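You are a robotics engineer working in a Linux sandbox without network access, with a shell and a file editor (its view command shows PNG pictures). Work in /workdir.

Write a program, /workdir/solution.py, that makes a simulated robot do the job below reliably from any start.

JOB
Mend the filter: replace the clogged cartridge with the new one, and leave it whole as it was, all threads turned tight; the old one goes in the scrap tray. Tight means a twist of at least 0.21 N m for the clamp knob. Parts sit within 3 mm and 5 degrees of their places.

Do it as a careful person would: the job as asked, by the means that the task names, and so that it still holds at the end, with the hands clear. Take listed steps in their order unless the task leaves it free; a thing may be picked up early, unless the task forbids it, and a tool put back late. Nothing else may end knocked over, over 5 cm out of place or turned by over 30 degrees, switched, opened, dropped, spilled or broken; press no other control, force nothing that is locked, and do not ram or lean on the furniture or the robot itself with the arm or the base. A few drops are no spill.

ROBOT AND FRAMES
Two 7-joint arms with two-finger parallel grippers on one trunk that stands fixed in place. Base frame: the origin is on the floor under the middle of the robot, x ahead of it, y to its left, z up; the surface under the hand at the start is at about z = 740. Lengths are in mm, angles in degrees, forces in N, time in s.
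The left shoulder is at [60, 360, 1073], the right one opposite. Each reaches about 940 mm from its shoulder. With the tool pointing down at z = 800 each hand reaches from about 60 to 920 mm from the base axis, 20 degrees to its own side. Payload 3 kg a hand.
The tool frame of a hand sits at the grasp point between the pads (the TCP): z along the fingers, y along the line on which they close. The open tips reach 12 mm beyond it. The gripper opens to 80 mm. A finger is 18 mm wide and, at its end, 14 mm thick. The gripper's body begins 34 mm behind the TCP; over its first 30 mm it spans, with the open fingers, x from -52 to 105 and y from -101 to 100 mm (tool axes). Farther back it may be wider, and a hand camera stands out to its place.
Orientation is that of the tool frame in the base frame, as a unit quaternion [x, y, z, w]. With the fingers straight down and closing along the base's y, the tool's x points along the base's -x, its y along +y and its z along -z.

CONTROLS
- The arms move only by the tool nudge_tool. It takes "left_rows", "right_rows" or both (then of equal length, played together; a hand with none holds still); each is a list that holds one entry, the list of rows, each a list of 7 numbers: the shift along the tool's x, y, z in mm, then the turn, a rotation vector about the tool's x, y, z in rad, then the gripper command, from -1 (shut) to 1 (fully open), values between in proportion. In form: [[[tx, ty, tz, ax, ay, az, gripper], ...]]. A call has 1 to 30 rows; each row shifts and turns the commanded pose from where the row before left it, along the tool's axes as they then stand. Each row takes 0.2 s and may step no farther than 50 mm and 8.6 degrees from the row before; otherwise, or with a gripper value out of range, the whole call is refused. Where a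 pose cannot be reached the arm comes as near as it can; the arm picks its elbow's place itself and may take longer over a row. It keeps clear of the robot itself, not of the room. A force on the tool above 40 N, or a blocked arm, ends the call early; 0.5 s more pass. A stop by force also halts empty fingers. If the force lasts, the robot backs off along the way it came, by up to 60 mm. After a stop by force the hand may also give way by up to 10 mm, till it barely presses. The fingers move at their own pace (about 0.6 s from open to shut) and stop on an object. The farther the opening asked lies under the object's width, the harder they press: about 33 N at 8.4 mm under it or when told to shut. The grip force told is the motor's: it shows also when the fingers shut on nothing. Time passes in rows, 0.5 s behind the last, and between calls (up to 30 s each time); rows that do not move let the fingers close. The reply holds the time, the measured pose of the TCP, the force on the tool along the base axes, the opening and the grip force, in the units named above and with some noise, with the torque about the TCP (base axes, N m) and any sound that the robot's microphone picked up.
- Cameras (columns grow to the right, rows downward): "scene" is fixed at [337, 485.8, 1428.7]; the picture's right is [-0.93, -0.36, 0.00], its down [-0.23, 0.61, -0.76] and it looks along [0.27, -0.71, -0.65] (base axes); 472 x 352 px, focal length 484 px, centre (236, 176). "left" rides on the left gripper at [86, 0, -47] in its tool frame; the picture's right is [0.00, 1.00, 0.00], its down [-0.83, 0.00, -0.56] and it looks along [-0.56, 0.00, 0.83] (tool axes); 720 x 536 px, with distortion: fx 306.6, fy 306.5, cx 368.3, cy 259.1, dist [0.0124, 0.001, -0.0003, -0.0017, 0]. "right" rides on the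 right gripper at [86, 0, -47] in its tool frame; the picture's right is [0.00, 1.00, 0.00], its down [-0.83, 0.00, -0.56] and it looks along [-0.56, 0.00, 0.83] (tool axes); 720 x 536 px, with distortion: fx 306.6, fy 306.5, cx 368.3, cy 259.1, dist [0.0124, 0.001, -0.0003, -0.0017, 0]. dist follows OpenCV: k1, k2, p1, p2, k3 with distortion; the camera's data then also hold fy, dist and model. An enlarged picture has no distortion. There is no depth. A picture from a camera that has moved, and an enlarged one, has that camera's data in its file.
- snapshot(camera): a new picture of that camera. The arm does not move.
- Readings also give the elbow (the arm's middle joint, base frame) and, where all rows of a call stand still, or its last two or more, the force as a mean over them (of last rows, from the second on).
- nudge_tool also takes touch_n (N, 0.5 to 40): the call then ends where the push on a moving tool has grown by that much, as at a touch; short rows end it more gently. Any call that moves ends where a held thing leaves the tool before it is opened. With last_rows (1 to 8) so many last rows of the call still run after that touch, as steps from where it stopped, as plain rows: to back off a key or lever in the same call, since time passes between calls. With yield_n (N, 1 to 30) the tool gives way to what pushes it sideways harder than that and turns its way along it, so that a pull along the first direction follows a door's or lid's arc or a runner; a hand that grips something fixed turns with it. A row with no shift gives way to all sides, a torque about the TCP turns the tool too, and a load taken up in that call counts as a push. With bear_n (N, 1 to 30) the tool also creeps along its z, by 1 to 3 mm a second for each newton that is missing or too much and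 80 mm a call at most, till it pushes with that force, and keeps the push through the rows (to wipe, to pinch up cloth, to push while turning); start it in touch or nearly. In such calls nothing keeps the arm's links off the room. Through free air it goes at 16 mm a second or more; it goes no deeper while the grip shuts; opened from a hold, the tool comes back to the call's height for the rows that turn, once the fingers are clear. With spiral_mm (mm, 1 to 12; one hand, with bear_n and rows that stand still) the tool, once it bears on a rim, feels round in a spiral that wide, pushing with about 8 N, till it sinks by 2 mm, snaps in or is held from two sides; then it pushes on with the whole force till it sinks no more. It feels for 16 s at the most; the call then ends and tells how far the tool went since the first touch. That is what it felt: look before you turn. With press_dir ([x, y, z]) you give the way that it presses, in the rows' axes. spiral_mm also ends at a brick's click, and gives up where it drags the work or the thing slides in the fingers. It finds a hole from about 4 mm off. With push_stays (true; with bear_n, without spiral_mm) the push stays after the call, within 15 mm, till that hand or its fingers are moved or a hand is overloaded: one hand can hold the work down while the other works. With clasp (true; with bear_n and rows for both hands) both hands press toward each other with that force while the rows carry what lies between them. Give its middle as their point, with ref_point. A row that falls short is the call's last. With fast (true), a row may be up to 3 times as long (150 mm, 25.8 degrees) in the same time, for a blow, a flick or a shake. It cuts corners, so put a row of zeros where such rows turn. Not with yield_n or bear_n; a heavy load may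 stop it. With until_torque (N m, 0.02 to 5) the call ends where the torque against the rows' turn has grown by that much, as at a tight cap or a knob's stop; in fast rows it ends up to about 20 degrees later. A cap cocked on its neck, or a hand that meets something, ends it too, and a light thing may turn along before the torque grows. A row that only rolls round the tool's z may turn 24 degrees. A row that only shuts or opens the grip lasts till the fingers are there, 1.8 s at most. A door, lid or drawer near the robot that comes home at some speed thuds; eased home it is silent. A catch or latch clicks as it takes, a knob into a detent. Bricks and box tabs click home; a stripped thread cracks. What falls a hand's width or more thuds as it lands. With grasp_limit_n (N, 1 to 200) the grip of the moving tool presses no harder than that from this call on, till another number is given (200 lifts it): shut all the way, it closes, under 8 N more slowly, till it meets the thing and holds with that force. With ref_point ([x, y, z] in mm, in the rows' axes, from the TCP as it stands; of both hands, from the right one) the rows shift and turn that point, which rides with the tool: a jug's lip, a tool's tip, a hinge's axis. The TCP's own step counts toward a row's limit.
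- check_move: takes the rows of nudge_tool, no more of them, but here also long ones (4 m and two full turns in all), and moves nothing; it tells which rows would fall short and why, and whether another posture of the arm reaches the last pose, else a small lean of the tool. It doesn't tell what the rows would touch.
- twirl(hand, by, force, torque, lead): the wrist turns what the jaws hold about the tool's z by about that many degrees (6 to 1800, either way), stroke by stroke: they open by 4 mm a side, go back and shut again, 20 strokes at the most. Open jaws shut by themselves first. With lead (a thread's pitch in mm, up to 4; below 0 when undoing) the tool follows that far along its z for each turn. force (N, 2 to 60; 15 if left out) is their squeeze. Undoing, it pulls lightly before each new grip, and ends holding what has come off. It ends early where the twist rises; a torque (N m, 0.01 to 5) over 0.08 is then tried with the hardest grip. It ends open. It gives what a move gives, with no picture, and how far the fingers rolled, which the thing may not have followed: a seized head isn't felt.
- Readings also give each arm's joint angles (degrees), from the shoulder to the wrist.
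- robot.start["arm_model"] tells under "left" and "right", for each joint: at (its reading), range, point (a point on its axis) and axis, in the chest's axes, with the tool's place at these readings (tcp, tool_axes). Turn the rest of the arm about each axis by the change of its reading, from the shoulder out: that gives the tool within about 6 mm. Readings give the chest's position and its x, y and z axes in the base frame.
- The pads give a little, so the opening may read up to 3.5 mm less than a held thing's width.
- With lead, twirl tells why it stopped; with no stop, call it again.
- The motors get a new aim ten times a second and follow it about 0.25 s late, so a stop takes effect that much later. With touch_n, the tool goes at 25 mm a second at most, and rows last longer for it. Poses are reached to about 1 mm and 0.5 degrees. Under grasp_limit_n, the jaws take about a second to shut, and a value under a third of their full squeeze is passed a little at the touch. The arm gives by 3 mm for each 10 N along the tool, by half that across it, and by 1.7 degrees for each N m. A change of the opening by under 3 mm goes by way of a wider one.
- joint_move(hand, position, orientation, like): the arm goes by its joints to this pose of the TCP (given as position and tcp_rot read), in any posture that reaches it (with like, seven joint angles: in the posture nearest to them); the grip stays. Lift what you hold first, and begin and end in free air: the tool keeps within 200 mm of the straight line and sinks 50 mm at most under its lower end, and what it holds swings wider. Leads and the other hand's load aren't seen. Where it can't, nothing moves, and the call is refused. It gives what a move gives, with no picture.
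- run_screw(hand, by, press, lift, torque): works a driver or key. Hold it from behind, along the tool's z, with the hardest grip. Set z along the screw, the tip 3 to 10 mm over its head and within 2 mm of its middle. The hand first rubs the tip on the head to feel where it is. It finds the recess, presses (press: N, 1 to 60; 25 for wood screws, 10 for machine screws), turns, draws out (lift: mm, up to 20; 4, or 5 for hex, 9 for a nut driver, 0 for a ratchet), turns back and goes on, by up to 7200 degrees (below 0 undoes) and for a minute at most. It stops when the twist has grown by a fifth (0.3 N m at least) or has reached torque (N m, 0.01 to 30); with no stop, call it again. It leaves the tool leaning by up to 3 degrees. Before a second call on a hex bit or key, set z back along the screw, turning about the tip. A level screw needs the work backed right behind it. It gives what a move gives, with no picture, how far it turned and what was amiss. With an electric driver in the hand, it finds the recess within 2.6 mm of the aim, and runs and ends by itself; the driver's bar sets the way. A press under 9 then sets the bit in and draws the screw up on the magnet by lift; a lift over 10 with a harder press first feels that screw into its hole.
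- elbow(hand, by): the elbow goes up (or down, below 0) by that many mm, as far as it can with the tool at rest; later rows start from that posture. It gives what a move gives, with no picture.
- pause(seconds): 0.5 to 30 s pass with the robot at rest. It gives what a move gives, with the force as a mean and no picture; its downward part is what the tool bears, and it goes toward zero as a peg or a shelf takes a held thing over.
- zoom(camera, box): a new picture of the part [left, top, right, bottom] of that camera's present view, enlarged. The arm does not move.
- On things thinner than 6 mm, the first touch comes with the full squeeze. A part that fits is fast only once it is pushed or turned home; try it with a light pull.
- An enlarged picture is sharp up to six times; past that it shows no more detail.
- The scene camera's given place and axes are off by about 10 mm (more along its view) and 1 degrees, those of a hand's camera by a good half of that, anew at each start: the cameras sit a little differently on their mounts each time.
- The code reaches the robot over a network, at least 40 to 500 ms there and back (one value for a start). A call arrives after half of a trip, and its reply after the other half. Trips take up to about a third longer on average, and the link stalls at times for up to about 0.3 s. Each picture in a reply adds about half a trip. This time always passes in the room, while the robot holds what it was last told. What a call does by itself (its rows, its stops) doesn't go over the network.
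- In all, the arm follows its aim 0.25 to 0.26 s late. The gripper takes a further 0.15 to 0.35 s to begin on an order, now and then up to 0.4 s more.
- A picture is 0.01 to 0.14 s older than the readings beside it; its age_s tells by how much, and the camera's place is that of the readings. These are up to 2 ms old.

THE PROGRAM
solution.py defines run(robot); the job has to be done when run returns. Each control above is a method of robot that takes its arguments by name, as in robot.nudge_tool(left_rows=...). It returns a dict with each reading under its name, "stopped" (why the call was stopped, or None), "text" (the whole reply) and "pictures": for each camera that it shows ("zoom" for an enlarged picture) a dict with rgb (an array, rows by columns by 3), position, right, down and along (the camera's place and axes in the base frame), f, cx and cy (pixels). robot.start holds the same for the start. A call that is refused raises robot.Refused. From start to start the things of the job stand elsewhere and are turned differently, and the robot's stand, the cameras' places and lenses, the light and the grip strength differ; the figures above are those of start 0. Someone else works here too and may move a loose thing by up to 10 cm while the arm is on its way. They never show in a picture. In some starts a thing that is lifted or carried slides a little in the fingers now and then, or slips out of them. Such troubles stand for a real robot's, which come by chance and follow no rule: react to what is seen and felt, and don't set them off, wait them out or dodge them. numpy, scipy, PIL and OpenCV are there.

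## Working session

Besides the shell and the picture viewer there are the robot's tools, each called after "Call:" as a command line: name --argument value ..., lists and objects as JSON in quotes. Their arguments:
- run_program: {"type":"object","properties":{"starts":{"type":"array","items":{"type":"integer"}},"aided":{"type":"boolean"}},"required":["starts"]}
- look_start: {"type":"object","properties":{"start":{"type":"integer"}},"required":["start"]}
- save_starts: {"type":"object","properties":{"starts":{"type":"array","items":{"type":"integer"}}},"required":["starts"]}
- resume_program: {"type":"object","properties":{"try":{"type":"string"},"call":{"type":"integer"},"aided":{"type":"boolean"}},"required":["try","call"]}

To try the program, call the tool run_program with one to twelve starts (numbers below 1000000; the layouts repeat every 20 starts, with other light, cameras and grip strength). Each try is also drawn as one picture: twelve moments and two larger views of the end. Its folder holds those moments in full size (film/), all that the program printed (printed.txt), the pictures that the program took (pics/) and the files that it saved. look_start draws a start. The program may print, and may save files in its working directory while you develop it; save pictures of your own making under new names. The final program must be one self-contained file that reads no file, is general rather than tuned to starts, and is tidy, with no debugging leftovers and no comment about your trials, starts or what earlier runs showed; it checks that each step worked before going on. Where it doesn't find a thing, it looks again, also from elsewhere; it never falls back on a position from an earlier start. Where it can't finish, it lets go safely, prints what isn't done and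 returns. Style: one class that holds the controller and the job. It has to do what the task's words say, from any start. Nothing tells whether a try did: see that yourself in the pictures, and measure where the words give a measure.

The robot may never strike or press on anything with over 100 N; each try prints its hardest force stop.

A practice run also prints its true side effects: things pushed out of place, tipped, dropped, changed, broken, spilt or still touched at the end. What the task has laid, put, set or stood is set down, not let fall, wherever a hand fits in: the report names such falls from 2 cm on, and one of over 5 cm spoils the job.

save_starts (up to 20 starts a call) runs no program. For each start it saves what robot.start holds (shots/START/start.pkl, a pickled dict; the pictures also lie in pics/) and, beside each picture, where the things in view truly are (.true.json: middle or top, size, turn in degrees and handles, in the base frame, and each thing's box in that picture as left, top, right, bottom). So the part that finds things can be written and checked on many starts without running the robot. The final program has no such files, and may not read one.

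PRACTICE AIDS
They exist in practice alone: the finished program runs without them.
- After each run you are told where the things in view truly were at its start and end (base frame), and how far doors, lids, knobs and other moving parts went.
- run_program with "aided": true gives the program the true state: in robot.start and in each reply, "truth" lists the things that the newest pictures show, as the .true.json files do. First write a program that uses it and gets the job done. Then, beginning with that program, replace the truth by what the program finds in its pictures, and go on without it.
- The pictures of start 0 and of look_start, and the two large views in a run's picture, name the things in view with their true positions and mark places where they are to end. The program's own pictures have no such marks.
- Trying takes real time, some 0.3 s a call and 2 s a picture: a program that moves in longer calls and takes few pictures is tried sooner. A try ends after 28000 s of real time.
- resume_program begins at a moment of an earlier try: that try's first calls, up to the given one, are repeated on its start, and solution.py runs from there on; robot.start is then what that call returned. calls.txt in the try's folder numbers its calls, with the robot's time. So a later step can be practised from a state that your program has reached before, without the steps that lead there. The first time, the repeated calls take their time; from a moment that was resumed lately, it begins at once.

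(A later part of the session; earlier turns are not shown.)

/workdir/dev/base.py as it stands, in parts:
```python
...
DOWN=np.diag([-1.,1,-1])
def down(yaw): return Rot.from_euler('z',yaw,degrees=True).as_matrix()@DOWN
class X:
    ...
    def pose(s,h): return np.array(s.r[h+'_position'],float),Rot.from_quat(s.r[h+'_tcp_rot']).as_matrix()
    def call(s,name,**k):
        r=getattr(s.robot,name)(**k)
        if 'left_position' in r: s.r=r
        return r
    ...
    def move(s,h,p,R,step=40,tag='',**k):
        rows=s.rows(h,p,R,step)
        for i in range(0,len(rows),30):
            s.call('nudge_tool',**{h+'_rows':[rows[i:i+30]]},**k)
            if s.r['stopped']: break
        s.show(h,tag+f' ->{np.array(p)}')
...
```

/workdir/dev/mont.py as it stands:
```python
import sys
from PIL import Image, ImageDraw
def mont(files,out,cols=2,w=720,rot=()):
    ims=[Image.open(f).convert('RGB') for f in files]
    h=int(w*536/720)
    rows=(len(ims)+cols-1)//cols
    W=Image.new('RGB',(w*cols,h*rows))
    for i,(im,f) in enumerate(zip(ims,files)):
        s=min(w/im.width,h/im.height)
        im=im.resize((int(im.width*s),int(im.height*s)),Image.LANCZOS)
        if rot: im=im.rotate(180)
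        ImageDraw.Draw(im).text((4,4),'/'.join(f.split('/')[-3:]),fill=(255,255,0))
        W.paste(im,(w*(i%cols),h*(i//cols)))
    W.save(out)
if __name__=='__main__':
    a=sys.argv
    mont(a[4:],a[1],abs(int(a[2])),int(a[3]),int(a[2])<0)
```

```bash
cd /workdir; for d in $(ls -d runs/* | tail -1); do echo $d; cut -c1-200 $d/printed.txt | grep -v "new cart\|hose\|fix"| head -60; python3 dev/mont.py dev/m.png -3 640 $(ls $d/pics/*zoom*.png);  python3 dev/mont.py dev/m2.png 3 640 $(ls $d/pics/*right*.png); done
```

```text
runs/008_start0
 ->[625 130 945] t 248.9 left [625.1 130.8 945.3] rv [-37.53 -37.4  -84.06] F [-0.6, 0.4, 0.0] T [0.0, 0.02, 0.06] w 80.3 0.1 None []
jaw t 250.1 right [ 632.3 -101.4  918.4] rv [   1.23    1.23 -116.81] F [-0.1, -1.0, -0.4] T [-0.01, -0.03, 0.03] w 31.4 32.1 None []
 ->[ 632.2 -101.3  943.5] t 252.4 right [ 632.6 -102.   942.8] rv [   1.23    1.23 -116.81] F [-0.1, 0.7, -0.4] T [-0.02, -0.03, -0.01] w 31.4 31.5 None []
 ->[ 632.2 -101.3  943.5] t 254.6 right [ 632.9 -102.6  943.2] rv [  1.14   1.01 -86.75] F [0.1, -0.6, 0.2] T [0.0, 0.05, -0.03] w 31.4 31.7 None ['right hand out of reach, approached as far as the ar
    filter base [634.0, -97.0, 817.0] [90.0, 90.0, 155.0] 77.0 0 [740.0, 895.0]
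    filter hood [634.0, -96.0, 839.0] [58.0, 58.0, 88.0] 77.0 0 [795.0, 883.0]
    clamp knob [633.0, -107.0, 935.0] [33.0, 33.0, 28.0] -143.0 3 [920.0, 950.0]
pause t 260.1 right [ 632.7 -102.3  943.3] rv [  1.26   1.14 -86.67] F [1.0, 0.2, -0.4] T [0.01, -0.01, 0.02] w 31.4 31.6 None []
 ->[520 -60 950] t 261.3 right [ 630.3 -101.2  943.4] rv [  0.88   0.5  -86.19] F [0.6, 0.1, 0.3] T [-0.04, 0.04, -0.02] w 31.4 31.7 None ['right hand out of reach, approached as far as the arm can: r
 ->[520 -60 775] t 263.2 right [ 630.4 -101.4  943.6] rv [  0.88   0.63 -86.19] F [-0.3, 0.7, -0.2] T [0.0, 0.0, 0.01] w 31.4 31.6 None ['right hand out of reach, approached as far as the arm can: row
 ->[520 -60 750] t 283.4 right [579.4 -79.7 882. ] rv [  1.24  -2.98 -78.54] F [-0.1, -0.3, -0.5] T [0.03, 0.01, 0.0] w 31.4 31.8 stopped in row 17 (right hand): the force on the tool changed by as mu
jaw t 285.2 right [579.1 -80.1 882.2] rv [  1.24  -2.73 -78.45] F [-0.2, 0.1, -0.3] T [0.03, 0.02, 0.02] w 79.8 0.0 None ['heard: thud']
 ->[520 -60 950] t 286.5 right [579.1 -80.1 882.1] rv [  1.24  -2.73 -78.45] F [-0.1, 0.7, -0.6] T [0.0, 0.05, 0.05] w 79.8 0.1 None ['right hand out of reach, approached as far as the arm can: row 1 
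    filter base [652.0, -100.0, 817.0] [90.0, 90.0, 155.0] 64.0 0 [740.0, 895.0]
    filter hood [653.0, -100.0, 839.0] [58.0, 58.0, 88.0] 59.0 0 [795.0, 883.0]
    clamp knob [610.0, -152.0, 754.0] [33.0, 33.0, 28.0] -175.0 180 [740.0, 768.0]
 ->[ 653. -100.  930.] t 289.2 right [579.1 -80.1 882.1] rv [  1.24  -2.73 -78.45] F [-0.4, 1.1, -0.4] T [0.01, 0.07, 0.02] w 79.8 0.0 None ['right hand out of reach, approached as far as the arm can:
 ->[ 653. -100.  868.] t 291.4 right [579.1 -80.1 882.1] rv [  1.24  -2.73 -78.45] F [-1.0, 0.8, -0.1] T [0.0, 0.04, 0.03] w 79.8 0.1 None ['right hand out of reach, approached as far as the arm can: 
jaw t 296.9 right [579.1 -80.1 882.2] rv [  1.24  -2.73 -78.45] F [0.4, -0.7, 0.1] T [-0.01, 0.0, 0.02] w 0.0 24.3 None []
 ->[ 653. -100.  873.] t 316.5 right [ 579.  -108.2  882.1] rv [  2.6   -7.93 -77.59] F [-0.5, -0.5, 0.8] T [0.01, 0.01, -0.01] w 0.0 23.6 None []
pause t 318.7 right [ 578.9 -108.1  882.1] rv [  2.6   -7.93 -77.59] F [-0.2, -0.2, -0.1] T [-0.02, -0.02, -0.03] w 0.0 23.7 None []
 ->[ 653. -100.  885.] t 319.9 right [ 578.9 -108.1  882.1] rv [  2.6   -7.93 -77.59] F [-0.5, -0.6, 0.9] T [-0.01, -0.01, 0.0] w 0.0 23.8 None ['right hand out of reach, approached as far as the arm 
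pause t 321.9 right [ 578.9 -108.1  882.1] rv [  2.6   -7.93 -77.59] F [0.3, -0.1, 0.8] T [0.0, 0.03, 0.02] w 0.0 24.3 None []
 ->[ 653. -100.  985.] t 323.1 right [ 578.9 -108.1  882.1] rv [  2.6   -7.93 -77.59] F [-0.4, 0.2, -0.3] T [0.01, 0.04, 0.03] w 0.0 24.2 None ['right hand out of reach, approached as far as the arm c
pause t 325.2 right [ 578.9 -108.1  882.1] rv [  2.6   -7.93 -77.59] F [0.3, -0.2, -0.2] T [0.01, 0.04, -0.02] w 0.0 24.2 None []
    filter base [652.0, -100.0, 817.0] [90.0, 90.0, 155.0] 64.0 0 [740.0, 895.0]
    filter hood [653.0, -100.0, 839.0] [58.0, 58.0, 88.0] 59.0 0 [795.0, 883.0]
    clamp knob [610.0, -152.0, 754.0] [33.0, 33.0, 28.0] -175.0 180 [740.0, 768.0]
 ->[530  30 985] t 328.9 right [ 578.9 -108.1  882.1] rv [  2.6   -7.93 -77.59] F [-0.9, -0.5, 0.4] T [-0.01, -0.02, 0.03] w 0.0 24.2 None ['right hand out of reach, approached as far as the arm can: 
    filter base [652.0, -100.0, 817.0] [90.0, 90.0, 155.0] 64.0 0 [740.0, 895.0]
    filter hood [653.0, -100.0, 839.0] [58.0, 58.0, 88.0] 59.0 0 [795.0, 883.0]
    clamp knob [610.0, -152.0, 754.0] [33.0, 33.0, 28.0] -175.0 180 [740.0, 768.0]
 ->[530  30 830] t 331.9 right [ 577.1 -106.5  881.1] rv [  2.72  -7.8  -77.02] F [0.2, 0.2, -0.4] T [-0.02, 0.03, 0.01] w 0.0 24.0 None ['right hand out of reach, approached as far as the arm can: ro
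 ->[530  30 805] t 340.2 right [579.7 -96.  876.6] rv [  4.07 -10.25 -75.18] F [-0.3, 0.4, -0.4] T [0.01, -0.04, -0.01] w 0.0 24.2 None ['right hand out of reach, approached as far as the arm can: row
jaw t 342.2 right [580.4 -96.3 876.9] rv [  3.95 -10.12 -75.19] F [0.1, 1.0, -0.2] T [-0.02, 0.03, 0.02] w 80.0 0.0 None []
 ->[530  30 950] t 343.4 right [580.3 -96.3 876.9] rv [  3.95 -10.12 -75.19] F [-0.3, 0.5, 0.0] T [0.0, 0.01, 0.02] w 80.0 0.0 None ['right hand out of reach, approached as far as the arm can: row 1 (
 ->[ 653. -100.  930.] t 344.6 right [580.3 -96.3 876.9] rv [  3.95 -10.12 -75.19] F [0.3, -0.1, 0.0] T [0.01, -0.02, 0.0] w 80.0 0.1 None ['right hand out of reach, approached as far as the arm can: 
    filter base [664.0, -99.0, 817.0] [90.0, 90.0, 155.0] 59.0 0 [740.0, 895.0]
    filter hood [664.0, -99.0, 839.0] [58.0, 58.0, 88.0] 54.0 0 [795.0, 883.0]
    clamp knob [610.0, -152.0, 754.0] [33.0, 33.0, 28.0] -175.0 180 [740.0, 768.0]
```

```bash
cd /workdir; cat dev/base.py > solution.py; cat >> solution.py <<'E'
def run(robot):
    x=X(robot); h='right'
    x.move('left',[450,400,1100],down(0))
    x.move(h,[560,-60,1000],down(0))
    def rel(d,n=1,z=0,**k):
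        p,R=x.pose(h); q0=np.array(x.r[h+'_joint angles'])
        d=np.array(d,float)
        x.call('nudge_tool',right_rows=[[[*map(float,DOWN.T@d/n),0,0,0,1]]*n+[[0,0,0,0,0,0,1]]*z],**k)
        print(d,n,z,k,'got',x.pose(h)[0]-p,'at',x.pose(h)[0],'dq',np.array(x.r[h+'_joint angles'])-q0)
    rel([0,0,0]); rel([0,0,0])
    for i in range(4): rel([0.3,0,0])
    for i in range(4): rel([-0.3,0,0])
    for i in range(3): rel([0,0.5,0])
    for i in range(3): rel([0,-0.5,0])
    for s in (1,-1,1,-1): rel([s,0,0],1,3)
    for s in (1,-1,1,-1): rel([0,s,0],1,3)
    for s in (1,-1,1,-1): rel([0,2*s,0],4,2)
    for i in range(6): rel([0,0,-8],4)
    rel([0,0,48],2); rel([0,0,0])
    rel([0,0,-48],24); rel([0,0,0])
    rel([0,0,48],24); rel([0,0,0])
    for i in range(6): rel([0,0,-2],2)
E
```

```text
(no output)
```

Call:
run_program --starts '[0]' --aided true

```text
start 0: the program ran to its end; ended at 86 s after 48 calls; force stops 0; side effects: none; picture: runs/009_start0/film.png
truly, at the start (base frame, mm): filter base middle [636.0, -99.0, 817.0], turned -97.0 degrees; new cartridge middle [590.0, 101.0, 770.0], turned 17.0 degrees; filter hood middle [636.0, -99.0, 839.0], turned -97.0 degrees; clamp knob middle [636.0, -99.0, 897.0], turned -97.0 degrees; scrap top [565.0, -255.0, 744.0], turned -90.0 degrees; dropping funnel middle [552.0, -500.0, 846.0], turned -90.0 degrees; scrap tray middle [565.0, -255.0, 754.0], turned -90.0 degrees; yellow thermometer middle [630.0, -500.0, 861.0], turned -90.0 degrees; bulb condenser middle [716.0, -500.0, 850.0], turned -90.0 degrees; glassware holder middle [630.0, -500.0, 782.0], turned -90.0 degrees; leaflet middle [840.0, -16.0, 873.0], turned -88.0 degrees
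truly, at the end (base frame, mm): filter base middle [636.0, -99.0, 817.0], turned -97.0 degrees; new cartridge middle [590.0, 101.0, 770.0], turned 17.0 degrees; filter hood middle [636.0, -99.0, 839.0], turned -97.0 degrees; clamp knob middle [636.0, -99.0, 897.0], turned -97.0 degrees; scrap top [565.0, -255.0, 744.0], turned -90.0 degrees; scrap tray middle [565.0, -255.0, 754.0], turned -90.0 degrees; leaflet middle [840.0, -16.0, 873.0], turned -88.0 degrees; hose plug middle [445.0, 545.0, 747.0], turned -180.0 degrees
[0. 0. 0. 0. 0. 0. 0.]
[0. 1. 0.] 1 3 {} got [0.7 1.7 0. ] at [ 560.3  -58.3 1000.5] dq [ 0.1  0.3  0.1 -0.3 -0.1  0.1  0.2]
[ 0. -1.  0.] 1 3 {} got [ 0.  -1.4 -0.7] at [560.3 -59.7 999.8] dq [-0.1 -0.1 -0.1  0.2  0.1 -0.1 -0.1]
[0. 2. 0.] 4 2 {} got [0.1 1.8 0.6] at [ 560.4  -57.9 1000.4] dq [ 0.1  0.2  0.1 -0.3 -0.1  0.1  0.1]
[ 0. -2.  0.] 4 2 {} got [-0.5 -1.2 -0.3] at [ 559.9  -59.1 1000.1] dq [ 0.  -0.2 -0.1  0.3  0.1 -0.1 -0.1]
[0. 2. 0.] 4 2 {} got [0.4 1.3 0. ] at [ 560.3  -57.8 1000.1] dq [ 0.1  0.2  0.1 -0.3 -0.1  0.1  0.2]
[ 0. -2.  0.] 4 2 {} got [-0.2 -2.1  0.1] at [ 560.1  -59.9 1000.2] dq [-0.2 -0.3 -0.1  0.3  0.1 -0.1 -0.3]
[ 0.  0. -8.] 4 0 {} got [ 0.  -0.2 -7.9] at [560.1 -60.1 992.3] dq [ 0.1  0.6 -0.1  0.5 -0.3 -1.   0.2]
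[ 0.  0. -8.] 4 0 {} got [-0.2  0.  -8.9] at [559.9 -60.1 983.4] dq [ 0.1  0.7 -0.1  0.5 -0.3 -1.2  0.2]
[ 0.  0. -8.] 4 0 {} got [ 0.   0.1 -7.5] at [559.9 -60.  975.9] dq [ 0.   0.6 -0.1  0.4 -0.2 -0.9  0.2]
[ 0.  0. -8.] 4 0 {} got [ 0.5 -0.3 -8.6] at [560.4 -60.3 967.3] dq [ 0.1  0.9 -0.1  0.2 -0.4 -1.1  0.2]
[ 0.  0. -8.] 4 0 {} got [-0.4  0.  -8.1] at [560.  -60.3 959.2] dq [ 0.1  0.6 -0.1  0.5 -0.3 -1.1  0.2]
[ 0.  0. -8.] 4 0 {} got [ 0.8  1.3 -7.5] at [560.8 -59.  951.7] dq [ 0.2  0.8 -0.1  0.  -0.4 -0.8  0.3]
[ 0.  0. 48.] 2 0 {} got [-0.4 -0.2 47.5] at [560.4 -59.2 999.2] dq [-0.4 -4.1  0.5 -2.1  1.9  6.  -1.2]
[0. 0. 0.] 1 0 {} got [-0.2 -0.1  0.2] at [560.2 -59.3 999.4] dq [0. 0. 0. 0. 0. 0. 0.]
[  0.   0. -48.] 24 0 {} got [ -0.1  -0.2 -47.7] at [560.1 -59.5 951.7] dq [ 0.5  4.  -0.6  2.3 -1.8 -6.1  1.1]
[0. 0. 0.] 1 0 {} got [0.  0.  0.1] at [560.1 -59.5 951.8] dq [0. 0. 0. 0. 0. 0. 0.]
[ 0.  0. 48.] 24 0 {} got [ 0.1 -0.9 48.5] at [ 560.2  -60.4 1000.3] dq [-0.4 -4.1  0.4 -2.3  1.8  6.2 -1.3]
[0. 0. 0.] 1 0 {} got [ 0.1 -0.2 -0.1] at [ 560.3  -60.6 1000.2] dq [0. 0. 0. 0. 0. 0. 0.]
[ 0.  0. -2.] 2 0 {} got [-1.  -0.1 -2.4] at [559.3 -60.7 997.8] dq [ 0.   0.   0.   0.4  0.  -0.4  0.1]
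[ 0.  0. -2.] 2 0 {} got [-0.1  0.  -2.4] at [559.2 -60.7 995.4] dq [ 0.   0.2  0.   0.1 -0.1 -0.3  0. ]
[ 0.  0. -2.] 2 0 {} got [ 0.8 -1.  -2. ] at [560.  -61.7 993.4] dq [-0.1  0.1 -0.1  0.1  0.  -0.2 -0.1]
[ 0.  0. -2.] 2 0 {} got [-0.5  1.  -0.8] at [559.5 -60.7 992.6] dq [ 0.1  0.1  0.   0.1 -0.1 -0.2  0.2]
[ 0.  0. -2.] 2 0 {} got [ 0.9  0.4 -2.8] at [560.4 -60.3 989.8] dq [ 0.1  0.4  0.  -0.1 -0.1 -0.2  0.1]
[ 0.  0. -2.] 2 0 {} got [-0.2  0.3 -3. ] at [560.2 -60.  986.8] dq [ 0.   0.3  0.   0.1 -0.1 -0.4  0. ]
```

```bash
cd /workdir; for d in $(ls -d runs/* | tail -1); do echo $d; cut -c1-200 $d/printed.txt | head -30; done
```

```text
runs/009_start0
 ->[ 450  400 1100] t 2.4 left [ 452.5  400.4 1104.4] rv [-0.23 -0.11  0.  ] F [0.5, -1.0, 0.1] T [0.0, 0.0, -0.01] w 80.3 0.1 None []
 ->[ 560  -60 1000] t 4.7 right [558.1 -61.3 999.6] rv [-0.23  0.11  0.11] F [0.0, 0.6, 1.4] T [0.01, -0.04, 0.01] w 80.3 0.0 None []
[0. 0. 0.] 1 0 {} got [ 0.  -0.5  0.2] at [558.1 -61.8 999.8] dq [-0.1 -0.1  0.   0.2  0.2 -0.2 -0.2]
[0. 0. 0.] 1 0 {} got [0. 0. 0.] at [558.1 -61.8 999.8] dq [0. 0. 0. 0. 0. 0. 0.]
[0.3 0.  0. ] 1 0 {} got [ 1.2  0.3 -0.3] at [559.3 -61.5 999.5] dq [ 0.   0.1  0.  -0.3 -0.1  0.1  0. ]
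[0.3 0.  0. ] 1 0 {} got [ 0.9  0.6 -0.9] at [560.2 -60.9 998.6] dq [ 0.   0.3  0.  -0.1  0.  -0.1  0. ]
[0.3 0.  0. ] 1 0 {} got [0.  0.  0.1] at [560.2 -60.9 998.7] dq [0. 0. 0. 0. 0. 0. 0.]
[0.3 0.  0. ] 1 0 {} got [1.  0.4 0.1] at [561.2 -60.5 998.8] dq [ 0.   0.1  0.  -0.2 -0.1  0.1  0.1]
[-0.3  0.   0. ] 1 0 {} got [-1.6  0.7 -0.1] at [559.6 -59.8 998.7] dq [ 0.1 -0.1  0.   0.2  0.  -0.1  0.1]
[-0.3  0.   0. ] 1 0 {} got [ 0.1 -0.1  0. ] at [559.7 -59.9 998.7] dq [0. 0. 0. 0. 0. 0. 0.]
[-0.3  0.   0. ] 1 0 {} got [0.  0.  1.1] at [559.7 -59.9 999.8] dq [ 0.  -0.1  0.  -0.1  0.1  0.1 -0.1]
[-0.3  0.   0. ] 1 0 {} got [-0.1  0.  -0.1] at [559.6 -59.9 999.7] dq [0. 0. 0. 0. 0. 0. 0.]
[0.  0.5 0. ] 1 0 {} got [0. 0. 0.] at [559.6 -59.9 999.7] dq [0. 0. 0. 0. 0. 0. 0.]
[0.  0.5 0. ] 1 0 {} got [0.8 1.3 0. ] at [560.4 -58.6 999.7] dq [ 0.1  0.2  0.1 -0.3 -0.1  0.1  0.2]
[0.  0.5 0. ] 1 0 {} got [ 0.  -0.1  0. ] at [560.4 -58.7 999.7] dq [0. 0. 0. 0. 0. 0. 0.]
[ 0.  -0.5  0. ] 1 0 {} got [ 0.4 -1.2 -0.1] at [560.8 -59.9 999.6] dq [-0.1  0.  -0.1  0.1  0.   0.  -0.2]
[ 0.  -0.5  0. ] 1 0 {} got [-0.5  1.1  0.1] at [560.3 -58.8 999.7] dq [0.1 0.  0.1 0.  0.  0.  0.2]
[ 0.  -0.5  0. ] 1 0 {} got [ 0.3 -0.8 -0.2] at [560.6 -59.6 999.5] dq [-0.1  0.  -0.1  0.   0.   0.  -0.2]
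[1. 0. 0.] 1 3 {} got [ 0.7 -0.9  1. ] at [ 561.3  -60.5 1000.5] dq [-0.1 -0.1  0.   0.   0.1  0.1 -0.1]
[-1.  0.  0.] 1 3 {} got [-1.1 -0.4 -0.9] at [560.2 -60.9 999.6] dq [ 0.  -0.1  0.   0.2  0.  -0.2  0. ]
[1. 0. 0.] 1 3 {} got [0.9 0.2 0. ] at [561.1 -60.7 999.6] dq [ 0.1  0.2  0.  -0.2 -0.1  0.1  0. ]
[-1.  0.  0.] 1 3 {} got [-0.9 -0.2  0.1] at [560.2 -60.9 999.7] dq [-0.1 -0.2  0.   0.2  0.1 -0.1  0. ]
[0. 1. 0.] 1 3 {} got [-0.5  0.9  0.9] at [ 559.7  -60.  1000.6] dq [ 0.1 -0.1  0.   0.   0.   0.1  0.1]
[ 0. -1.  0.] 1 3 {} got [-0.1  0.  -0.1] at [ 559.6  -60.  1000.5] dq [0. 0. 0. 0. 0. 0. 0.]
[0. 1. 0.] 1 3 {} got [0.7 1.7 0. ] at [ 560.3  -58.3 1000.5] dq [ 0.1  0.3  0.1 -0.3 -0.1  0.1  0.2]
[ 0. -1.  0.] 1 3 {} got [ 0.  -1.4 -0.7] at [560.3 -59.7 999.8] dq [-0.1 -0.1 -0.1  0.2  0.1 -0.1 -0.1]
[0. 2. 0.] 4 2 {} got [0.1 1.8 0.6] at [ 560.4  -57.9 1000.4] dq [ 0.1  0.2  0.1 -0.3 -0.1  0.1  0.1]
[ 0. -2.  0.] 4 2 {} got [-0.5 -1.2 -0.3] at [ 559.9  -59.1 1000.1] dq [ 0.  -0.2 -0.1  0.3  0.1 -0.1 -0.1]
[0. 2. 0.] 4 2 {} got [0.4 1.3 0. ] at [ 560.3  -57.8 1000.1] dq [ 0.1  0.2  0.1 -0.3 -0.1  0.1  0.2]
[ 0. -2.  0.] 4 2 {} got [-0.2 -2.1  0.1] at [ 560.1  -59.9 1000.2] dq [-0.2 -0.3 -0.1  0.3  0.1 -0.1 -0.3]
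```

```bash
cd /workdir; cat > dev/kin.py <<'E'
import pickle,numpy as np,json
from scipy.spatial.transform import Rotation as Rot
np.set_printoptions(precision=0,suppress=True,linewidth=170)
class Arm:
    def __init__(s,m,chest):
        s.at=np.array(m['at']); s.lim=np.array(m['range']); s.pt=np.array(m['point'])+chest; s.ax=np.array(m['axis']); s.ax/=np.linalg.norm(s.ax,axis=1)[:,None]
        s.p=np.array(m['tcp'])+chest; s.R=Rot.from_matrix(np.array(m['tool_axes']).T).as_matrix()
    def fk(s,q):
        R=np.eye(3);t=np.zeros(3);P=[];A=[]
        for i in range(7):
            P.append(R@s.pt[i]+t);A.append(R@s.ax[i])
            Q=Rot.from_rotvec(s.ax[i]*np.radians(q[i]-s.at[i])).as_matrix()
            t=t+R@(s.pt[i]-Q@s.pt[i]);R=R@Q
        return R@s.p+t,R@s.R,np.array(P),np.array(A)
    def ik(s,p,R,q,n=60,null=0.0):
        q=np.array(q,float); mid=s.lim.mean(1); half=(s.lim[:,1]-s.lim[:,0])/2
        for k in range(n):
            p0,R0,P,A=s.fk(q)
            e=np.r_[(p-p0)/300,Rot.from_matrix(R@R0.T).as_rotvec()]
            J=np.r_[np.cross(A,p0-P).T/300,A.T]
            Ji=J.T@np.linalg.inv(J@J.T+1e-3*np.eye(6))
            d=Ji@e
            if null and k<n-10: d+=(np.eye(7)-Ji@J)@(-null*((q-mid)/half)**3)
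            d*=min(1,0.3/max(1e-9,np.abs(d).max()))
            q=np.clip(q+np.degrees(d),s.lim[:,0],s.lim[:,1])
        return q,np.linalg.norm(e)*300
def side(phi,th):
    z=np.array([np.cos(np.radians(phi))*np.cos(np.radians(th)),np.sin(np.radians(phi))*np.cos(np.radians(th)),-np.sin(np.radians(th))])
    y=np.cross(z,[0,0,1]); y/=np.linalg.norm(y); return np.c_[np.cross(y,z),y,z]
if __name__=='__main__':
    st=pickle.load(open('shots/0/start.pkl','rb'))
    a=Arm(st['arm_model']['left'],np.array(st['chest position']))
    rng=np.random.default_rng(0)
    for c in [(636,-99),(484,-108),(556,2),(642,130),(544,151),(612,286),(484,108)]:
        for phi in (-120,-90,-70,-50,-30,-10,10):
            R=side(phi,12); p=np.array([*c,792.]); best=[]
            for k in range(8):
                q,e=a.ik(p,R,np.clip(a.at+rng.normal(0,1,7)*[30,20,40,20,90,30,90],a.lim[:,0],a.lim[:,1]),60,0.3)
                if e<1: best.append((np.minimum(q-a.lim[:,0],a.lim[:,1]-q).min(),k,q))
            if best:
                m,_,q=max(best); P=a.fk(q)[2]; print(c,phi,int(m),q,'elbow',P[3],'wrist',P[4])
            else: print(c,phi,'none')
E
python3 dev/kin.py
```

```text
(636, -99) -120 25 [18. 73.  9. 59. 68. 83. 49.] elbow [ 366.  246. 1086.] wrist [674.  99. 892.]
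(636, -99) -90 38 [ 8. 60. 24. 89. 90. 51. 32.] elbow [ 363.  281. 1165.] wrist [590.  88. 908.]
(636, -99) -70 38 [  1.  61.  36.  94. 117.  36.   8.] elbow [ 367.  305. 1168.] wrist [561.  70. 920.]
(636, -99) -50 9 [  3.  59.  36.  98. 154.  40. -17.] elbow [ 363.  297. 1177.] wrist [536.  59. 917.]
(636, -99) -30 2 [  65.   54.  -26.  100. -161.   44.   12.] elbow [ 219.  103. 1197.] wrist [467. -22. 919.]
(636, -99) -10 37 [  69.   57.  -28.   96. -126.   41.   -9.] elbow [ 205.   90. 1185.] wrist [457. -54. 920.]
(636, -99) 10 42 [  59.   57.  -12.   90. -102.   56.  -30.] elbow [ 233.  104. 1179.] wrist [444. -88. 909.]
(484, -108) -120 46 [ 19.  52.  13. 100.  77.  72.  31.] elbow [ 336.  243. 1202.] wrist [538.  76. 909.]
(484, -108) -90 51 [  9.  48.  27. 115. 110.  52.  12.] elbow [ 334.  276. 1230.] wrist [466.  77. 919.]
(484, -108) -70 26 [ -2.  53.  41. 119. 138.  45. -14.] elbow [ 351.  316. 1214.] wrist [440.  73. 919.]
(484, -108) -50 0 [-10.  62.  50. 123. 164.  54. -40.] elbow [ 370.  352. 1174.] wrist [406.  73. 901.]
(484, -108) -30 15 [  77.   43.  -22.  122. -149.   56.    4.] elbow [ 151.  103. 1252.] wrist [321. -21. 921.]
(484, -108) -10 43 [  74.   44.  -15.  117. -121.   58.  -12.] elbow [ 156.  100. 1246.] wrist [305. -59. 919.]
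(484, -108) 10 52 [ 67.  47.  -4. 109. -99.  70. -24.] elbow [ 179.   99. 1229.] wrist [ 295. -105.  914.]
(556, 2) -120 44 [16. 54.  2. 94. 72. 85. 31.] elbow [ 351.  273. 1192.] wrist [610. 187. 909.]
(556, 2) -90 51 [ -0.  47.  22. 114.  95.  59.  19.] elbow [ 343.  331. 1232.] wrist [527. 187. 916.]
(556, 2) -70 45 [-15.  51.  39. 120. 119.  45.  -2.] elbow [ 350.  383. 1221.] wrist [495. 176. 921.]
(556, 2) -50 14 [-18.  53.  43. 125. 149.  50. -23.] elbow [ 352.  393. 1215.] wrist [463. 167. 914.]
(556, 2) -30 0 [  78.   46.  -35.  128. -163.   59.   20.] elbow [ 165.  101. 1243.] wrist [380.  68. 916.]
(556, 2) -10 27 [  70.   43.  -24.  124. -136.   55.    1.] elbow [ 183.  118. 1254.] wrist [374.  32. 921.]
(556, 2) 10 54 [  66.   44.  -17.  118. -109.   60.  -14.] elbow [ 194.  118. 1246.] wrist [370.  -9. 918.]
(642, 130) -120 35 [ 3. 63.  1. 76. 61. 97. 36.] elbow [ 379.  341. 1142.] wrist [691. 319. 904.]
(642, 130) -90 49 [ -0.  50.   6. 103.  85.  74.  28.] elbow [ 354.  354. 1214.] wrist [601. 316. 911.]
(642, 130) -70 50 [-17.  48.  26. 114. 101.  54.  16.] elbow [ 343.  408. 1228.] wrist [556. 295. 918.]
(642, 130) -50 36 [-30.  53.  41. 118. 128.  43.  -8.] elbow [ 339.  456. 1213.] wrist [533. 279. 920.]
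(642, 130) -30 6 [-32.  56.  46. 123. 157.  51. -30.] elbow [ 340.  468. 1202.] wrist [502. 261. 910.]
(642, 130) -10 8 [  64.   48.  -35.  124. -155.   54.   17.] elbow [ 225.  130. 1236.] wrist [455. 136. 917.]
(642, 130) 10 38 [  61.   47.  -29.  119. -126.   51.   -2.] elbow [ 230.  135. 1237.] wrist [460. 100. 921.]
(544, 151) -120 49 [  5.  50.  -2. 103.  62.  92.  24.] elbow [ 354.  339. 1215.] wrist [606. 330. 913.]
(544, 151) -90 51 [  4.  40.  -1. 123.  90.  78.  17.] elbow [ 327.  341. 1260.] wrist [518. 336. 917.]
(544, 151) -70 42 [-30.  44.  35. 131. 102.  53.   5.] elbow [ 315.  454. 1255.] wrist [474. 322. 921.]
(544, 151) -50 32 [-30.  42.  36. 138. 132.  56. -11.] elbow [ 311.  447. 1262.] wrist [438. 303. 919.]
(544, 151) -30 13 [ 120.  -75. -123.  139.  151.   50.  -57.] elbow [ 278.  600. 1111.] wrist [414. 311. 882.]
(544, 151) -10 13 [  72.   41.  -34.  141. -151.   64.   18.] elbow [ 185.  131. 1269.] wrist [357. 157. 917.]
(544, 151) 10 37 [  60.   36.  -20.  137. -126.   64.    0.] elbow [ 211.  158. 1281.] wrist [363. 119. 921.]
(612, 286) -120 39 [-10.  60.  -1.  82.  51. 104.  29.] elbow [ 370.  413. 1160.] wrist [668. 469. 910.]
(612, 286) -90 51 [-13.  48.   1. 107.  73.  84.  25.] elbow [ 342.  424. 1225.] wrist [575. 472. 913.]
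(612, 286) -70 53 [-20.  42.   9. 120.  91.  71.  19.] elbow [ 320.  441. 1253.] wrist [522. 450. 917.]
(612, 286) -50 45 [-37.  42.  29. 128. 111.  56.   5.] elbow [ 296.  490. 1257.] wrist [488. 422. 921.]
(612, 286) -30 26 [-48.  47.  41. 133. 137.  52. -16.] elbow [ 283.  529. 1241.] wrist [464. 400. 918.]
(612, 286) -10 4 [-60.  60.  51. 137. 160.  60. -42.] elbow [ 267.  586. 1185.] wrist [436. 377. 899.]
(612, 286) 10 18 [  55.   43.  -34.  135. -146.   59.   15.] elbow [ 250.  171. 1260.] wrist [434. 232. 918.]
(484, 108) -120 54 [  9.  44.  -1. 114.  66.  87.  20.] elbow [ 335.  315. 1243.] wrist [551. 283. 916.]
(484, 108) -90 42 [-13.  39.  21. 132.  89.  64.  11.] elbow [ 318.  387. 1271.] wrist [467. 293. 919.]
(484, 108) -70 34 [-15.  37.  26. 140. 115.  62.  -1.] elbow [ 310.  391. 1281.] wrist [422. 282. 921.]
(484, 108) -50 22 [-20.  38.  33. 146. 142.  64. -15.] elbow [ 310.  403. 1279.] wrist [383. 264. 918.]
(484, 108) -30 7 [-48.  65.  52. 148. 156.  66. -51.] elbow [ 315.  545. 1159.] wrist [353. 262. 889.]
(484, 108) -10 23 [  76.   36.  -29.  146. -141.   66.   12.] elbow [ 156.  131. 1285.] wrist [299. 122. 919.]
(484, 108) 10 34 [  76.   37.  -25.  139. -114.   62.    0.] elbow [ 153.  126. 1281.] wrist [303.  76. 921.]
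```

```bash
cd /workdir; cat > dev/base2.py <<'E'
import numpy as np, cv2, pickle
from scipy.spatial.transform import Rotation as Rot
np.set_printoptions(precision=2,suppress=True,linewidth=150)
DOWN=np.diag([-1.,1,-1])
def down(yaw): return Rot.from_euler('z',yaw,degrees=True).as_matrix()@DOWN
class X:
    def __init__(s,robot):
        s.robot=robot; s.r=robot.start; s.grip={h:(-1 if s.r[h+'_grasp_force']>5 else min(1,s.r[h+'_width']/40-1)) for h in('left','right')}
        s.aim={h:s.pose(h) for h in s.grip}
    def pose(s,h): return np.array(s.r[h+'_position'],float),Rot.from_quat(s.r[h+'_tcp_rot']).as_matrix()
    def sync(s,h): s.aim[h]=s.pose(h)
    def call(s,name,**k):
        r=getattr(s.robot,name)(**k)
        if 'left_position' in r: s.r=r
        return r
    def show(s,h,tag=''):
        r=s.r; p,R=s.pose(h)
        ex=[l for l in r['text'].split('\n') if not l.startswith(('left_','right_','chest','clock','left joints','right joints'))]
        print(tag,'t',r['clock'],h[0],p,'rv',Rot.from_matrix(R@DOWN.T).as_euler('zyx',degrees=True)[::-1].round(1),'F',r.get(h+'_mean force',r[h+'_wrist_force']),'T',r[h+'_torque'],'w',r[h+'_width'],r[h+'_grasp_force'],'j7',r[h+'_joint angles'][6],ex or '')
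    def play(s,h,rows,tag='',**k):
        for i in range(0,len(rows),30):
            s.call('nudge_tool',**{h+'_rows':[rows[i:i+30]]},**k)
            p,R=s.aim[h]
            for r in rows[i:i+30]:
                p=p+R@r[:3]; R=R@Rot.from_rotvec(r[3:6]).as_matrix()
            s.aim[h]=p,R
            if s.r['stopped'] or 'bear_n' in k or 'yield_n' in k: s.sync(h)
            if s.r['stopped']: break
        s.show(h,tag)
        if 'out of reach' in s.r['text']: raise RuntimeError(s.r['text'])
    def move(s,h,p,R=None,step=40,still=0,tag='',**k):
        p0,R0=s.aim[h]; p=np.array(p,float); R=R0 if R is None else R
        rv=Rot.from_matrix(R0.T@R).as_rotvec()
        n=max(1,int(np.ceil(max(np.linalg.norm(p-p0)/step,np.degrees(np.linalg.norm(rv))/8))))
        rows=[[*map(float,(R0@Rot.from_rotvec(rv*i/n).as_matrix()).T@(p-p0)/n),*map(float,rv/n),s.grip[h]] for i in range(n)]
        s.play(h,rows+[[0,0,0,0,0,0,s.grip[h]]]*still,tag+f'->{p}',**k)
    def roll(s,h,deg,dz=0,step=20,pre=0,post=0,**k):
        n=int(np.ceil(abs(deg)/step)); z=[[0,0,0,0,0,0,s.grip[h]]]
        s.play(h,z*pre+[[0,0,dz/n,0,0,float(np.radians(deg/n)),s.grip[h]]]*n+z*post,f'roll{deg}',**k)
    def jaw(s,h,w,**k):
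        s.grip[h]=max(-1,w/40-1); s.play(h,[[0,0,0,0,0,0,s.grip[h]]],'jaw',**k)
    def pause(s,h,t=1):
        s.call('pause',seconds=t); s.show(h,'pause')
    def truth(s,cam='scene',box=None):
        r=s.call('zoom',camera=cam,box=box) if box else s.call('snapshot',camera=cam)
        for t in r['truth']:
            if any(k in t['name'] for k in ('filter','cartr','knob','plate','disc','cap','press')): print('   ',t['name'],t.get('centre'),t.get('size'),t.get('yaw'),t.get('tilt'),t.get('foot_top_z'))
        return {t['name']:t for t in r['truth']}
E
cat dev/base2.py > solution.py; cat >> solution.py <<'E'
def run(robot):
    x=X(robot); T={t['name']:t for t in robot.start['truth']}
    c=np.array(T['clamp knob']['centre']); h='right'
    Rl=Rot.from_euler('x',-48,degrees=True).as_matrix()@down(-90)
    x.move('left',[600,250,1090],down(-90))
    x.move('left',[625,130,945],Rl)
    def side(): return x.truth('left',[218,120,518,344])
    x.move(h,[c[0],c[1],940],down(-67))
    x.jaw(h,44)
    x.move(h,[c[0],c[1],903],step=10)
    z=903
    for i in range(12):
        x.jaw(h,0)
        x.roll(h,-240,pre=2,bear_n=15 if i==0 else 6)
        z+=240/360
        if i==11: break
        x.jaw(h,44)
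        p,R=x.pose(h)
        x.move(h,[c[0],c[1],z],down(173))
        x.roll(h,240)
        if i%3==2: side()
    p,R=x.pose(h)
    x.move(h,p+[0,0,20],step=3,still=4); side()
    x.roll(h,173)
    x.truth(h)
    x.move(h,[530,-90,950],down(0))
    x.move(h,[530,-90,775])
    x.move(h,[530,-90,750],step=2,touch_n=3)
    x.jaw(h,80)
    x.move(h,[530,-90,950])
    T=side(); c=T['filter hood']['centre']
    x.move(h,[c[0],c[1],930],down(0)); x.truth(h)
    x.move(h,[c[0],c[1],868],step=15)
    x.jaw(h,0); x.truth(h)
    x.move(h,[c[0],c[1],873],step=1,still=4)
    x.move(h,[c[0],c[1],885],step=3,still=4)
    x.move(h,[c[0],c[1],985],step=10,still=4)
    side(); x.truth(h)
    x.move(h,[540,10,985])
    side()
    x.move(h,[540,10,830])
    x.move(h,[540,10,805],step=2,touch_n=3)
    x.jaw(h,80)
    x.move(h,[540,10,950])
    x.move(h,[c[0],c[1],930]); x.truth(h)
    side()
E
```

```text
(no output)
```

Call:
run_program --starts '[0]' --aided true

```text
start 0: the program ran to its end; ended at 224 s after 94 calls; force stops 0; side effects: none; picture: runs/010_start0/film.png
truly, at the start (base frame, mm): filter base middle [636.0, -99.0, 817.0], turned -97.0 degrees; new cartridge middle [590.0, 101.0, 770.0], turned 17.0 degrees; filter hood middle [636.0, -99.0, 839.0], turned -97.0 degrees; clamp knob middle [636.0, -99.0, 897.0], turned -97.0 degrees; scrap top [565.0, -255.0, 744.0], turned -90.0 degrees; dropping funnel middle [552.0, -500.0, 846.0], turned -90.0 degrees; scrap tray middle [565.0, -255.0, 754.0], turned -90.0 degrees; yellow thermometer middle [630.0, -500.0, 861.0], turned -90.0 degrees; bulb condenser middle [716.0, -500.0, 850.0], turned -90.0 degrees; glassware holder middle [630.0, -500.0, 782.0], turned -90.0 degrees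; leaflet middle [840.0, -16.0, 873.0], turned -88.0 degrees
truly, at the end (base frame, mm): filter base middle [638.0, -106.0, 817.0], turned -31.0 degrees; new cartridge middle [590.0, 101.0, 770.0], turned 17.0 degrees; pressure plate middle [638.0, -106.0, 866.0], turned -31.0 degrees; filter hood middle [542.0, 9.0, 784.0], turned -32.0 degrees; clamp knob middle [525.0, -87.0, 754.0], turned -47.0 degrees; clogged cartridge middle [638.0, -106.0, 825.0], turned -31.0 degrees; scrap top [565.0, -255.0, 744.0], turned -90.0 degrees; leaflet middle [840.0, -16.0, 873.0], turned -88.0 degrees; scrap tray middle [565.0, -255.0, 754.0], turned -90.0 degrees; yellow thermometer middle [630.0, -500.0, 861.0], turned -90.0 degrees; dropping funnel middle [552.0, -500.0, 846.0], turned -90.0 degrees; bulb condenser middle [716.0, -500.0, 850.0], turned -90.0 degrees; glassware holder middle [630.0, -500.0, 782.0], turned -90.0 degrees
    clogged cartridge [638.0, -106.0, 825.0] [42.0, 42.0, 60.0] -31.0 0 [795.0, 855.0]
->[540.  10. 985.] t 210.5 r [539.1   6.6 986.2] rv [ 0.1 -0.  -0.1] F [0.6, -0.2, -0.9] T [0.03, 0.02, 0.02] w 56.9 33.3 j7 40.2 
    filter base [638.0, -106.0, 817.0] [90.0, 90.0, 155.0] -31.0 0 [740.0, 895.0]
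    new cartridge [590.0, 101.0, 770.0] [42.0, 42.0, 60.0] 17.0 0 [740.0, 800.0]
    pressure plate [638.0, -106.0, 866.0] [43.0, 43.0, 22.0] -31.0 0 [855.0, 877.0]
    filter hood [541.0, 7.0, 959.0] [58.0, 58.0, 88.0] -32.0 0 [915.0, 1003.0]
    clamp knob [525.0, -87.0, 754.0] [33.0, 33.0, 28.0] -47.0 0 [740.0, 768.0]
    clogged cartridge [638.0, -106.0, 825.0] [42.0, 42.0, 60.0] -31.0 0 [795.0, 855.0]
->[540.  10. 830.] t 213.2 r [537.4  11.  829.8] rv [ 0.1 -0.1  0. ] F [0.2, 0.0, -0.8] T [0.02, -0.04, -0.01] w 56.9 32.8 j7 43.9 
->[540.  10. 805.] t 216.9 r [541.2  10.  810.9] rv [0.1 0.  0. ] F [0.3, -0.7, -0.5] T [-0.05, -0.06, 0.01] w 56.9 33.0 j7 44.0 ["stopped in row 13 (right hand): the force on the tool changed by as much as was asked; the commanded pose now lies on the row's line, as far along as the tool got"]
jaw t 218.5 r [540.2   9.5 811.1] rv [ 0.1 -0.1  0. ] F [0.08, -0.09, 0.19] T [0.03, 0.02, -0.03] w 79.9 0.1 j7 44.1 
->[540.  10. 950.] t 220.4 r [538.9  10.3 949.6] rv [ 0.1 -0.1  0. ] F [0.5, -0.1, -0.8] T [-0.02, 0.0, -0.02] w 79.9 0.1 j7 41.2 
->[ 638. -105.  930.] t 222.2 r [ 634.2 -105.1  928.2] rv [0.2 0.1 0.1] F [-0.6, 0.8, 0.0] T [0.0, -0.01, 0.0] w 79.9 0.1 j7 26.4 
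    filter base [638.0, -106.0, 817.0] [90.0, 90.0, 155.0] -31.0 0 [740.0, 895.0]
    new cartridge [590.0, 101.0, 770.0] [42.0, 42.0, 60.0] 17.0 0 [740.0, 800.0]
    pressure plate [638.0, -106.0, 866.0] [43.0, 43.0, 22.0] -31.0 0 [855.0, 877.0]
    filter hood [542.0, 9.0, 784.0] [58.0, 58.0, 88.0] -32.0 0 [740.0, 828.0]
    clamp knob [525.0, -87.0, 754.0] [33.0, 33.0, 28.0] -47.0 0 [740.0, 768.0]
    clogged cartridge [638.0, -106.0, 825.0] [42.0, 42.0, 60.0] -31.0 0 [795.0, 855.0]
    filter base [638.0, -106.0, 817.0] [90.0, 90.0, 155.0] -31.0 0 [740.0, 895.0]
    new cartridge [590.0, 101.0, 770.0] [42.0, 42.0, 60.0] 17.0 0 [740.0, 800.0]
    pressure plate [638.0, -106.0, 866.0] [43.0, 43.0, 22.0] -31.0 0 [855.0, 877.0]
    filter hood [542.0, 9.0, 784.0] [58.0, 58.0, 88.0] -32.0 0 [740.0, 828.0]
    clamp knob [525.0, -87.0, 754.0] [33.0, 33.0, 28.0] -47.0 0 [740.0, 768.0]
    clogged cartridge [638.0, -106.0, 825.0] [42.0, 42.0, 60.0] -31.0 0 [795.0, 855.0]
```

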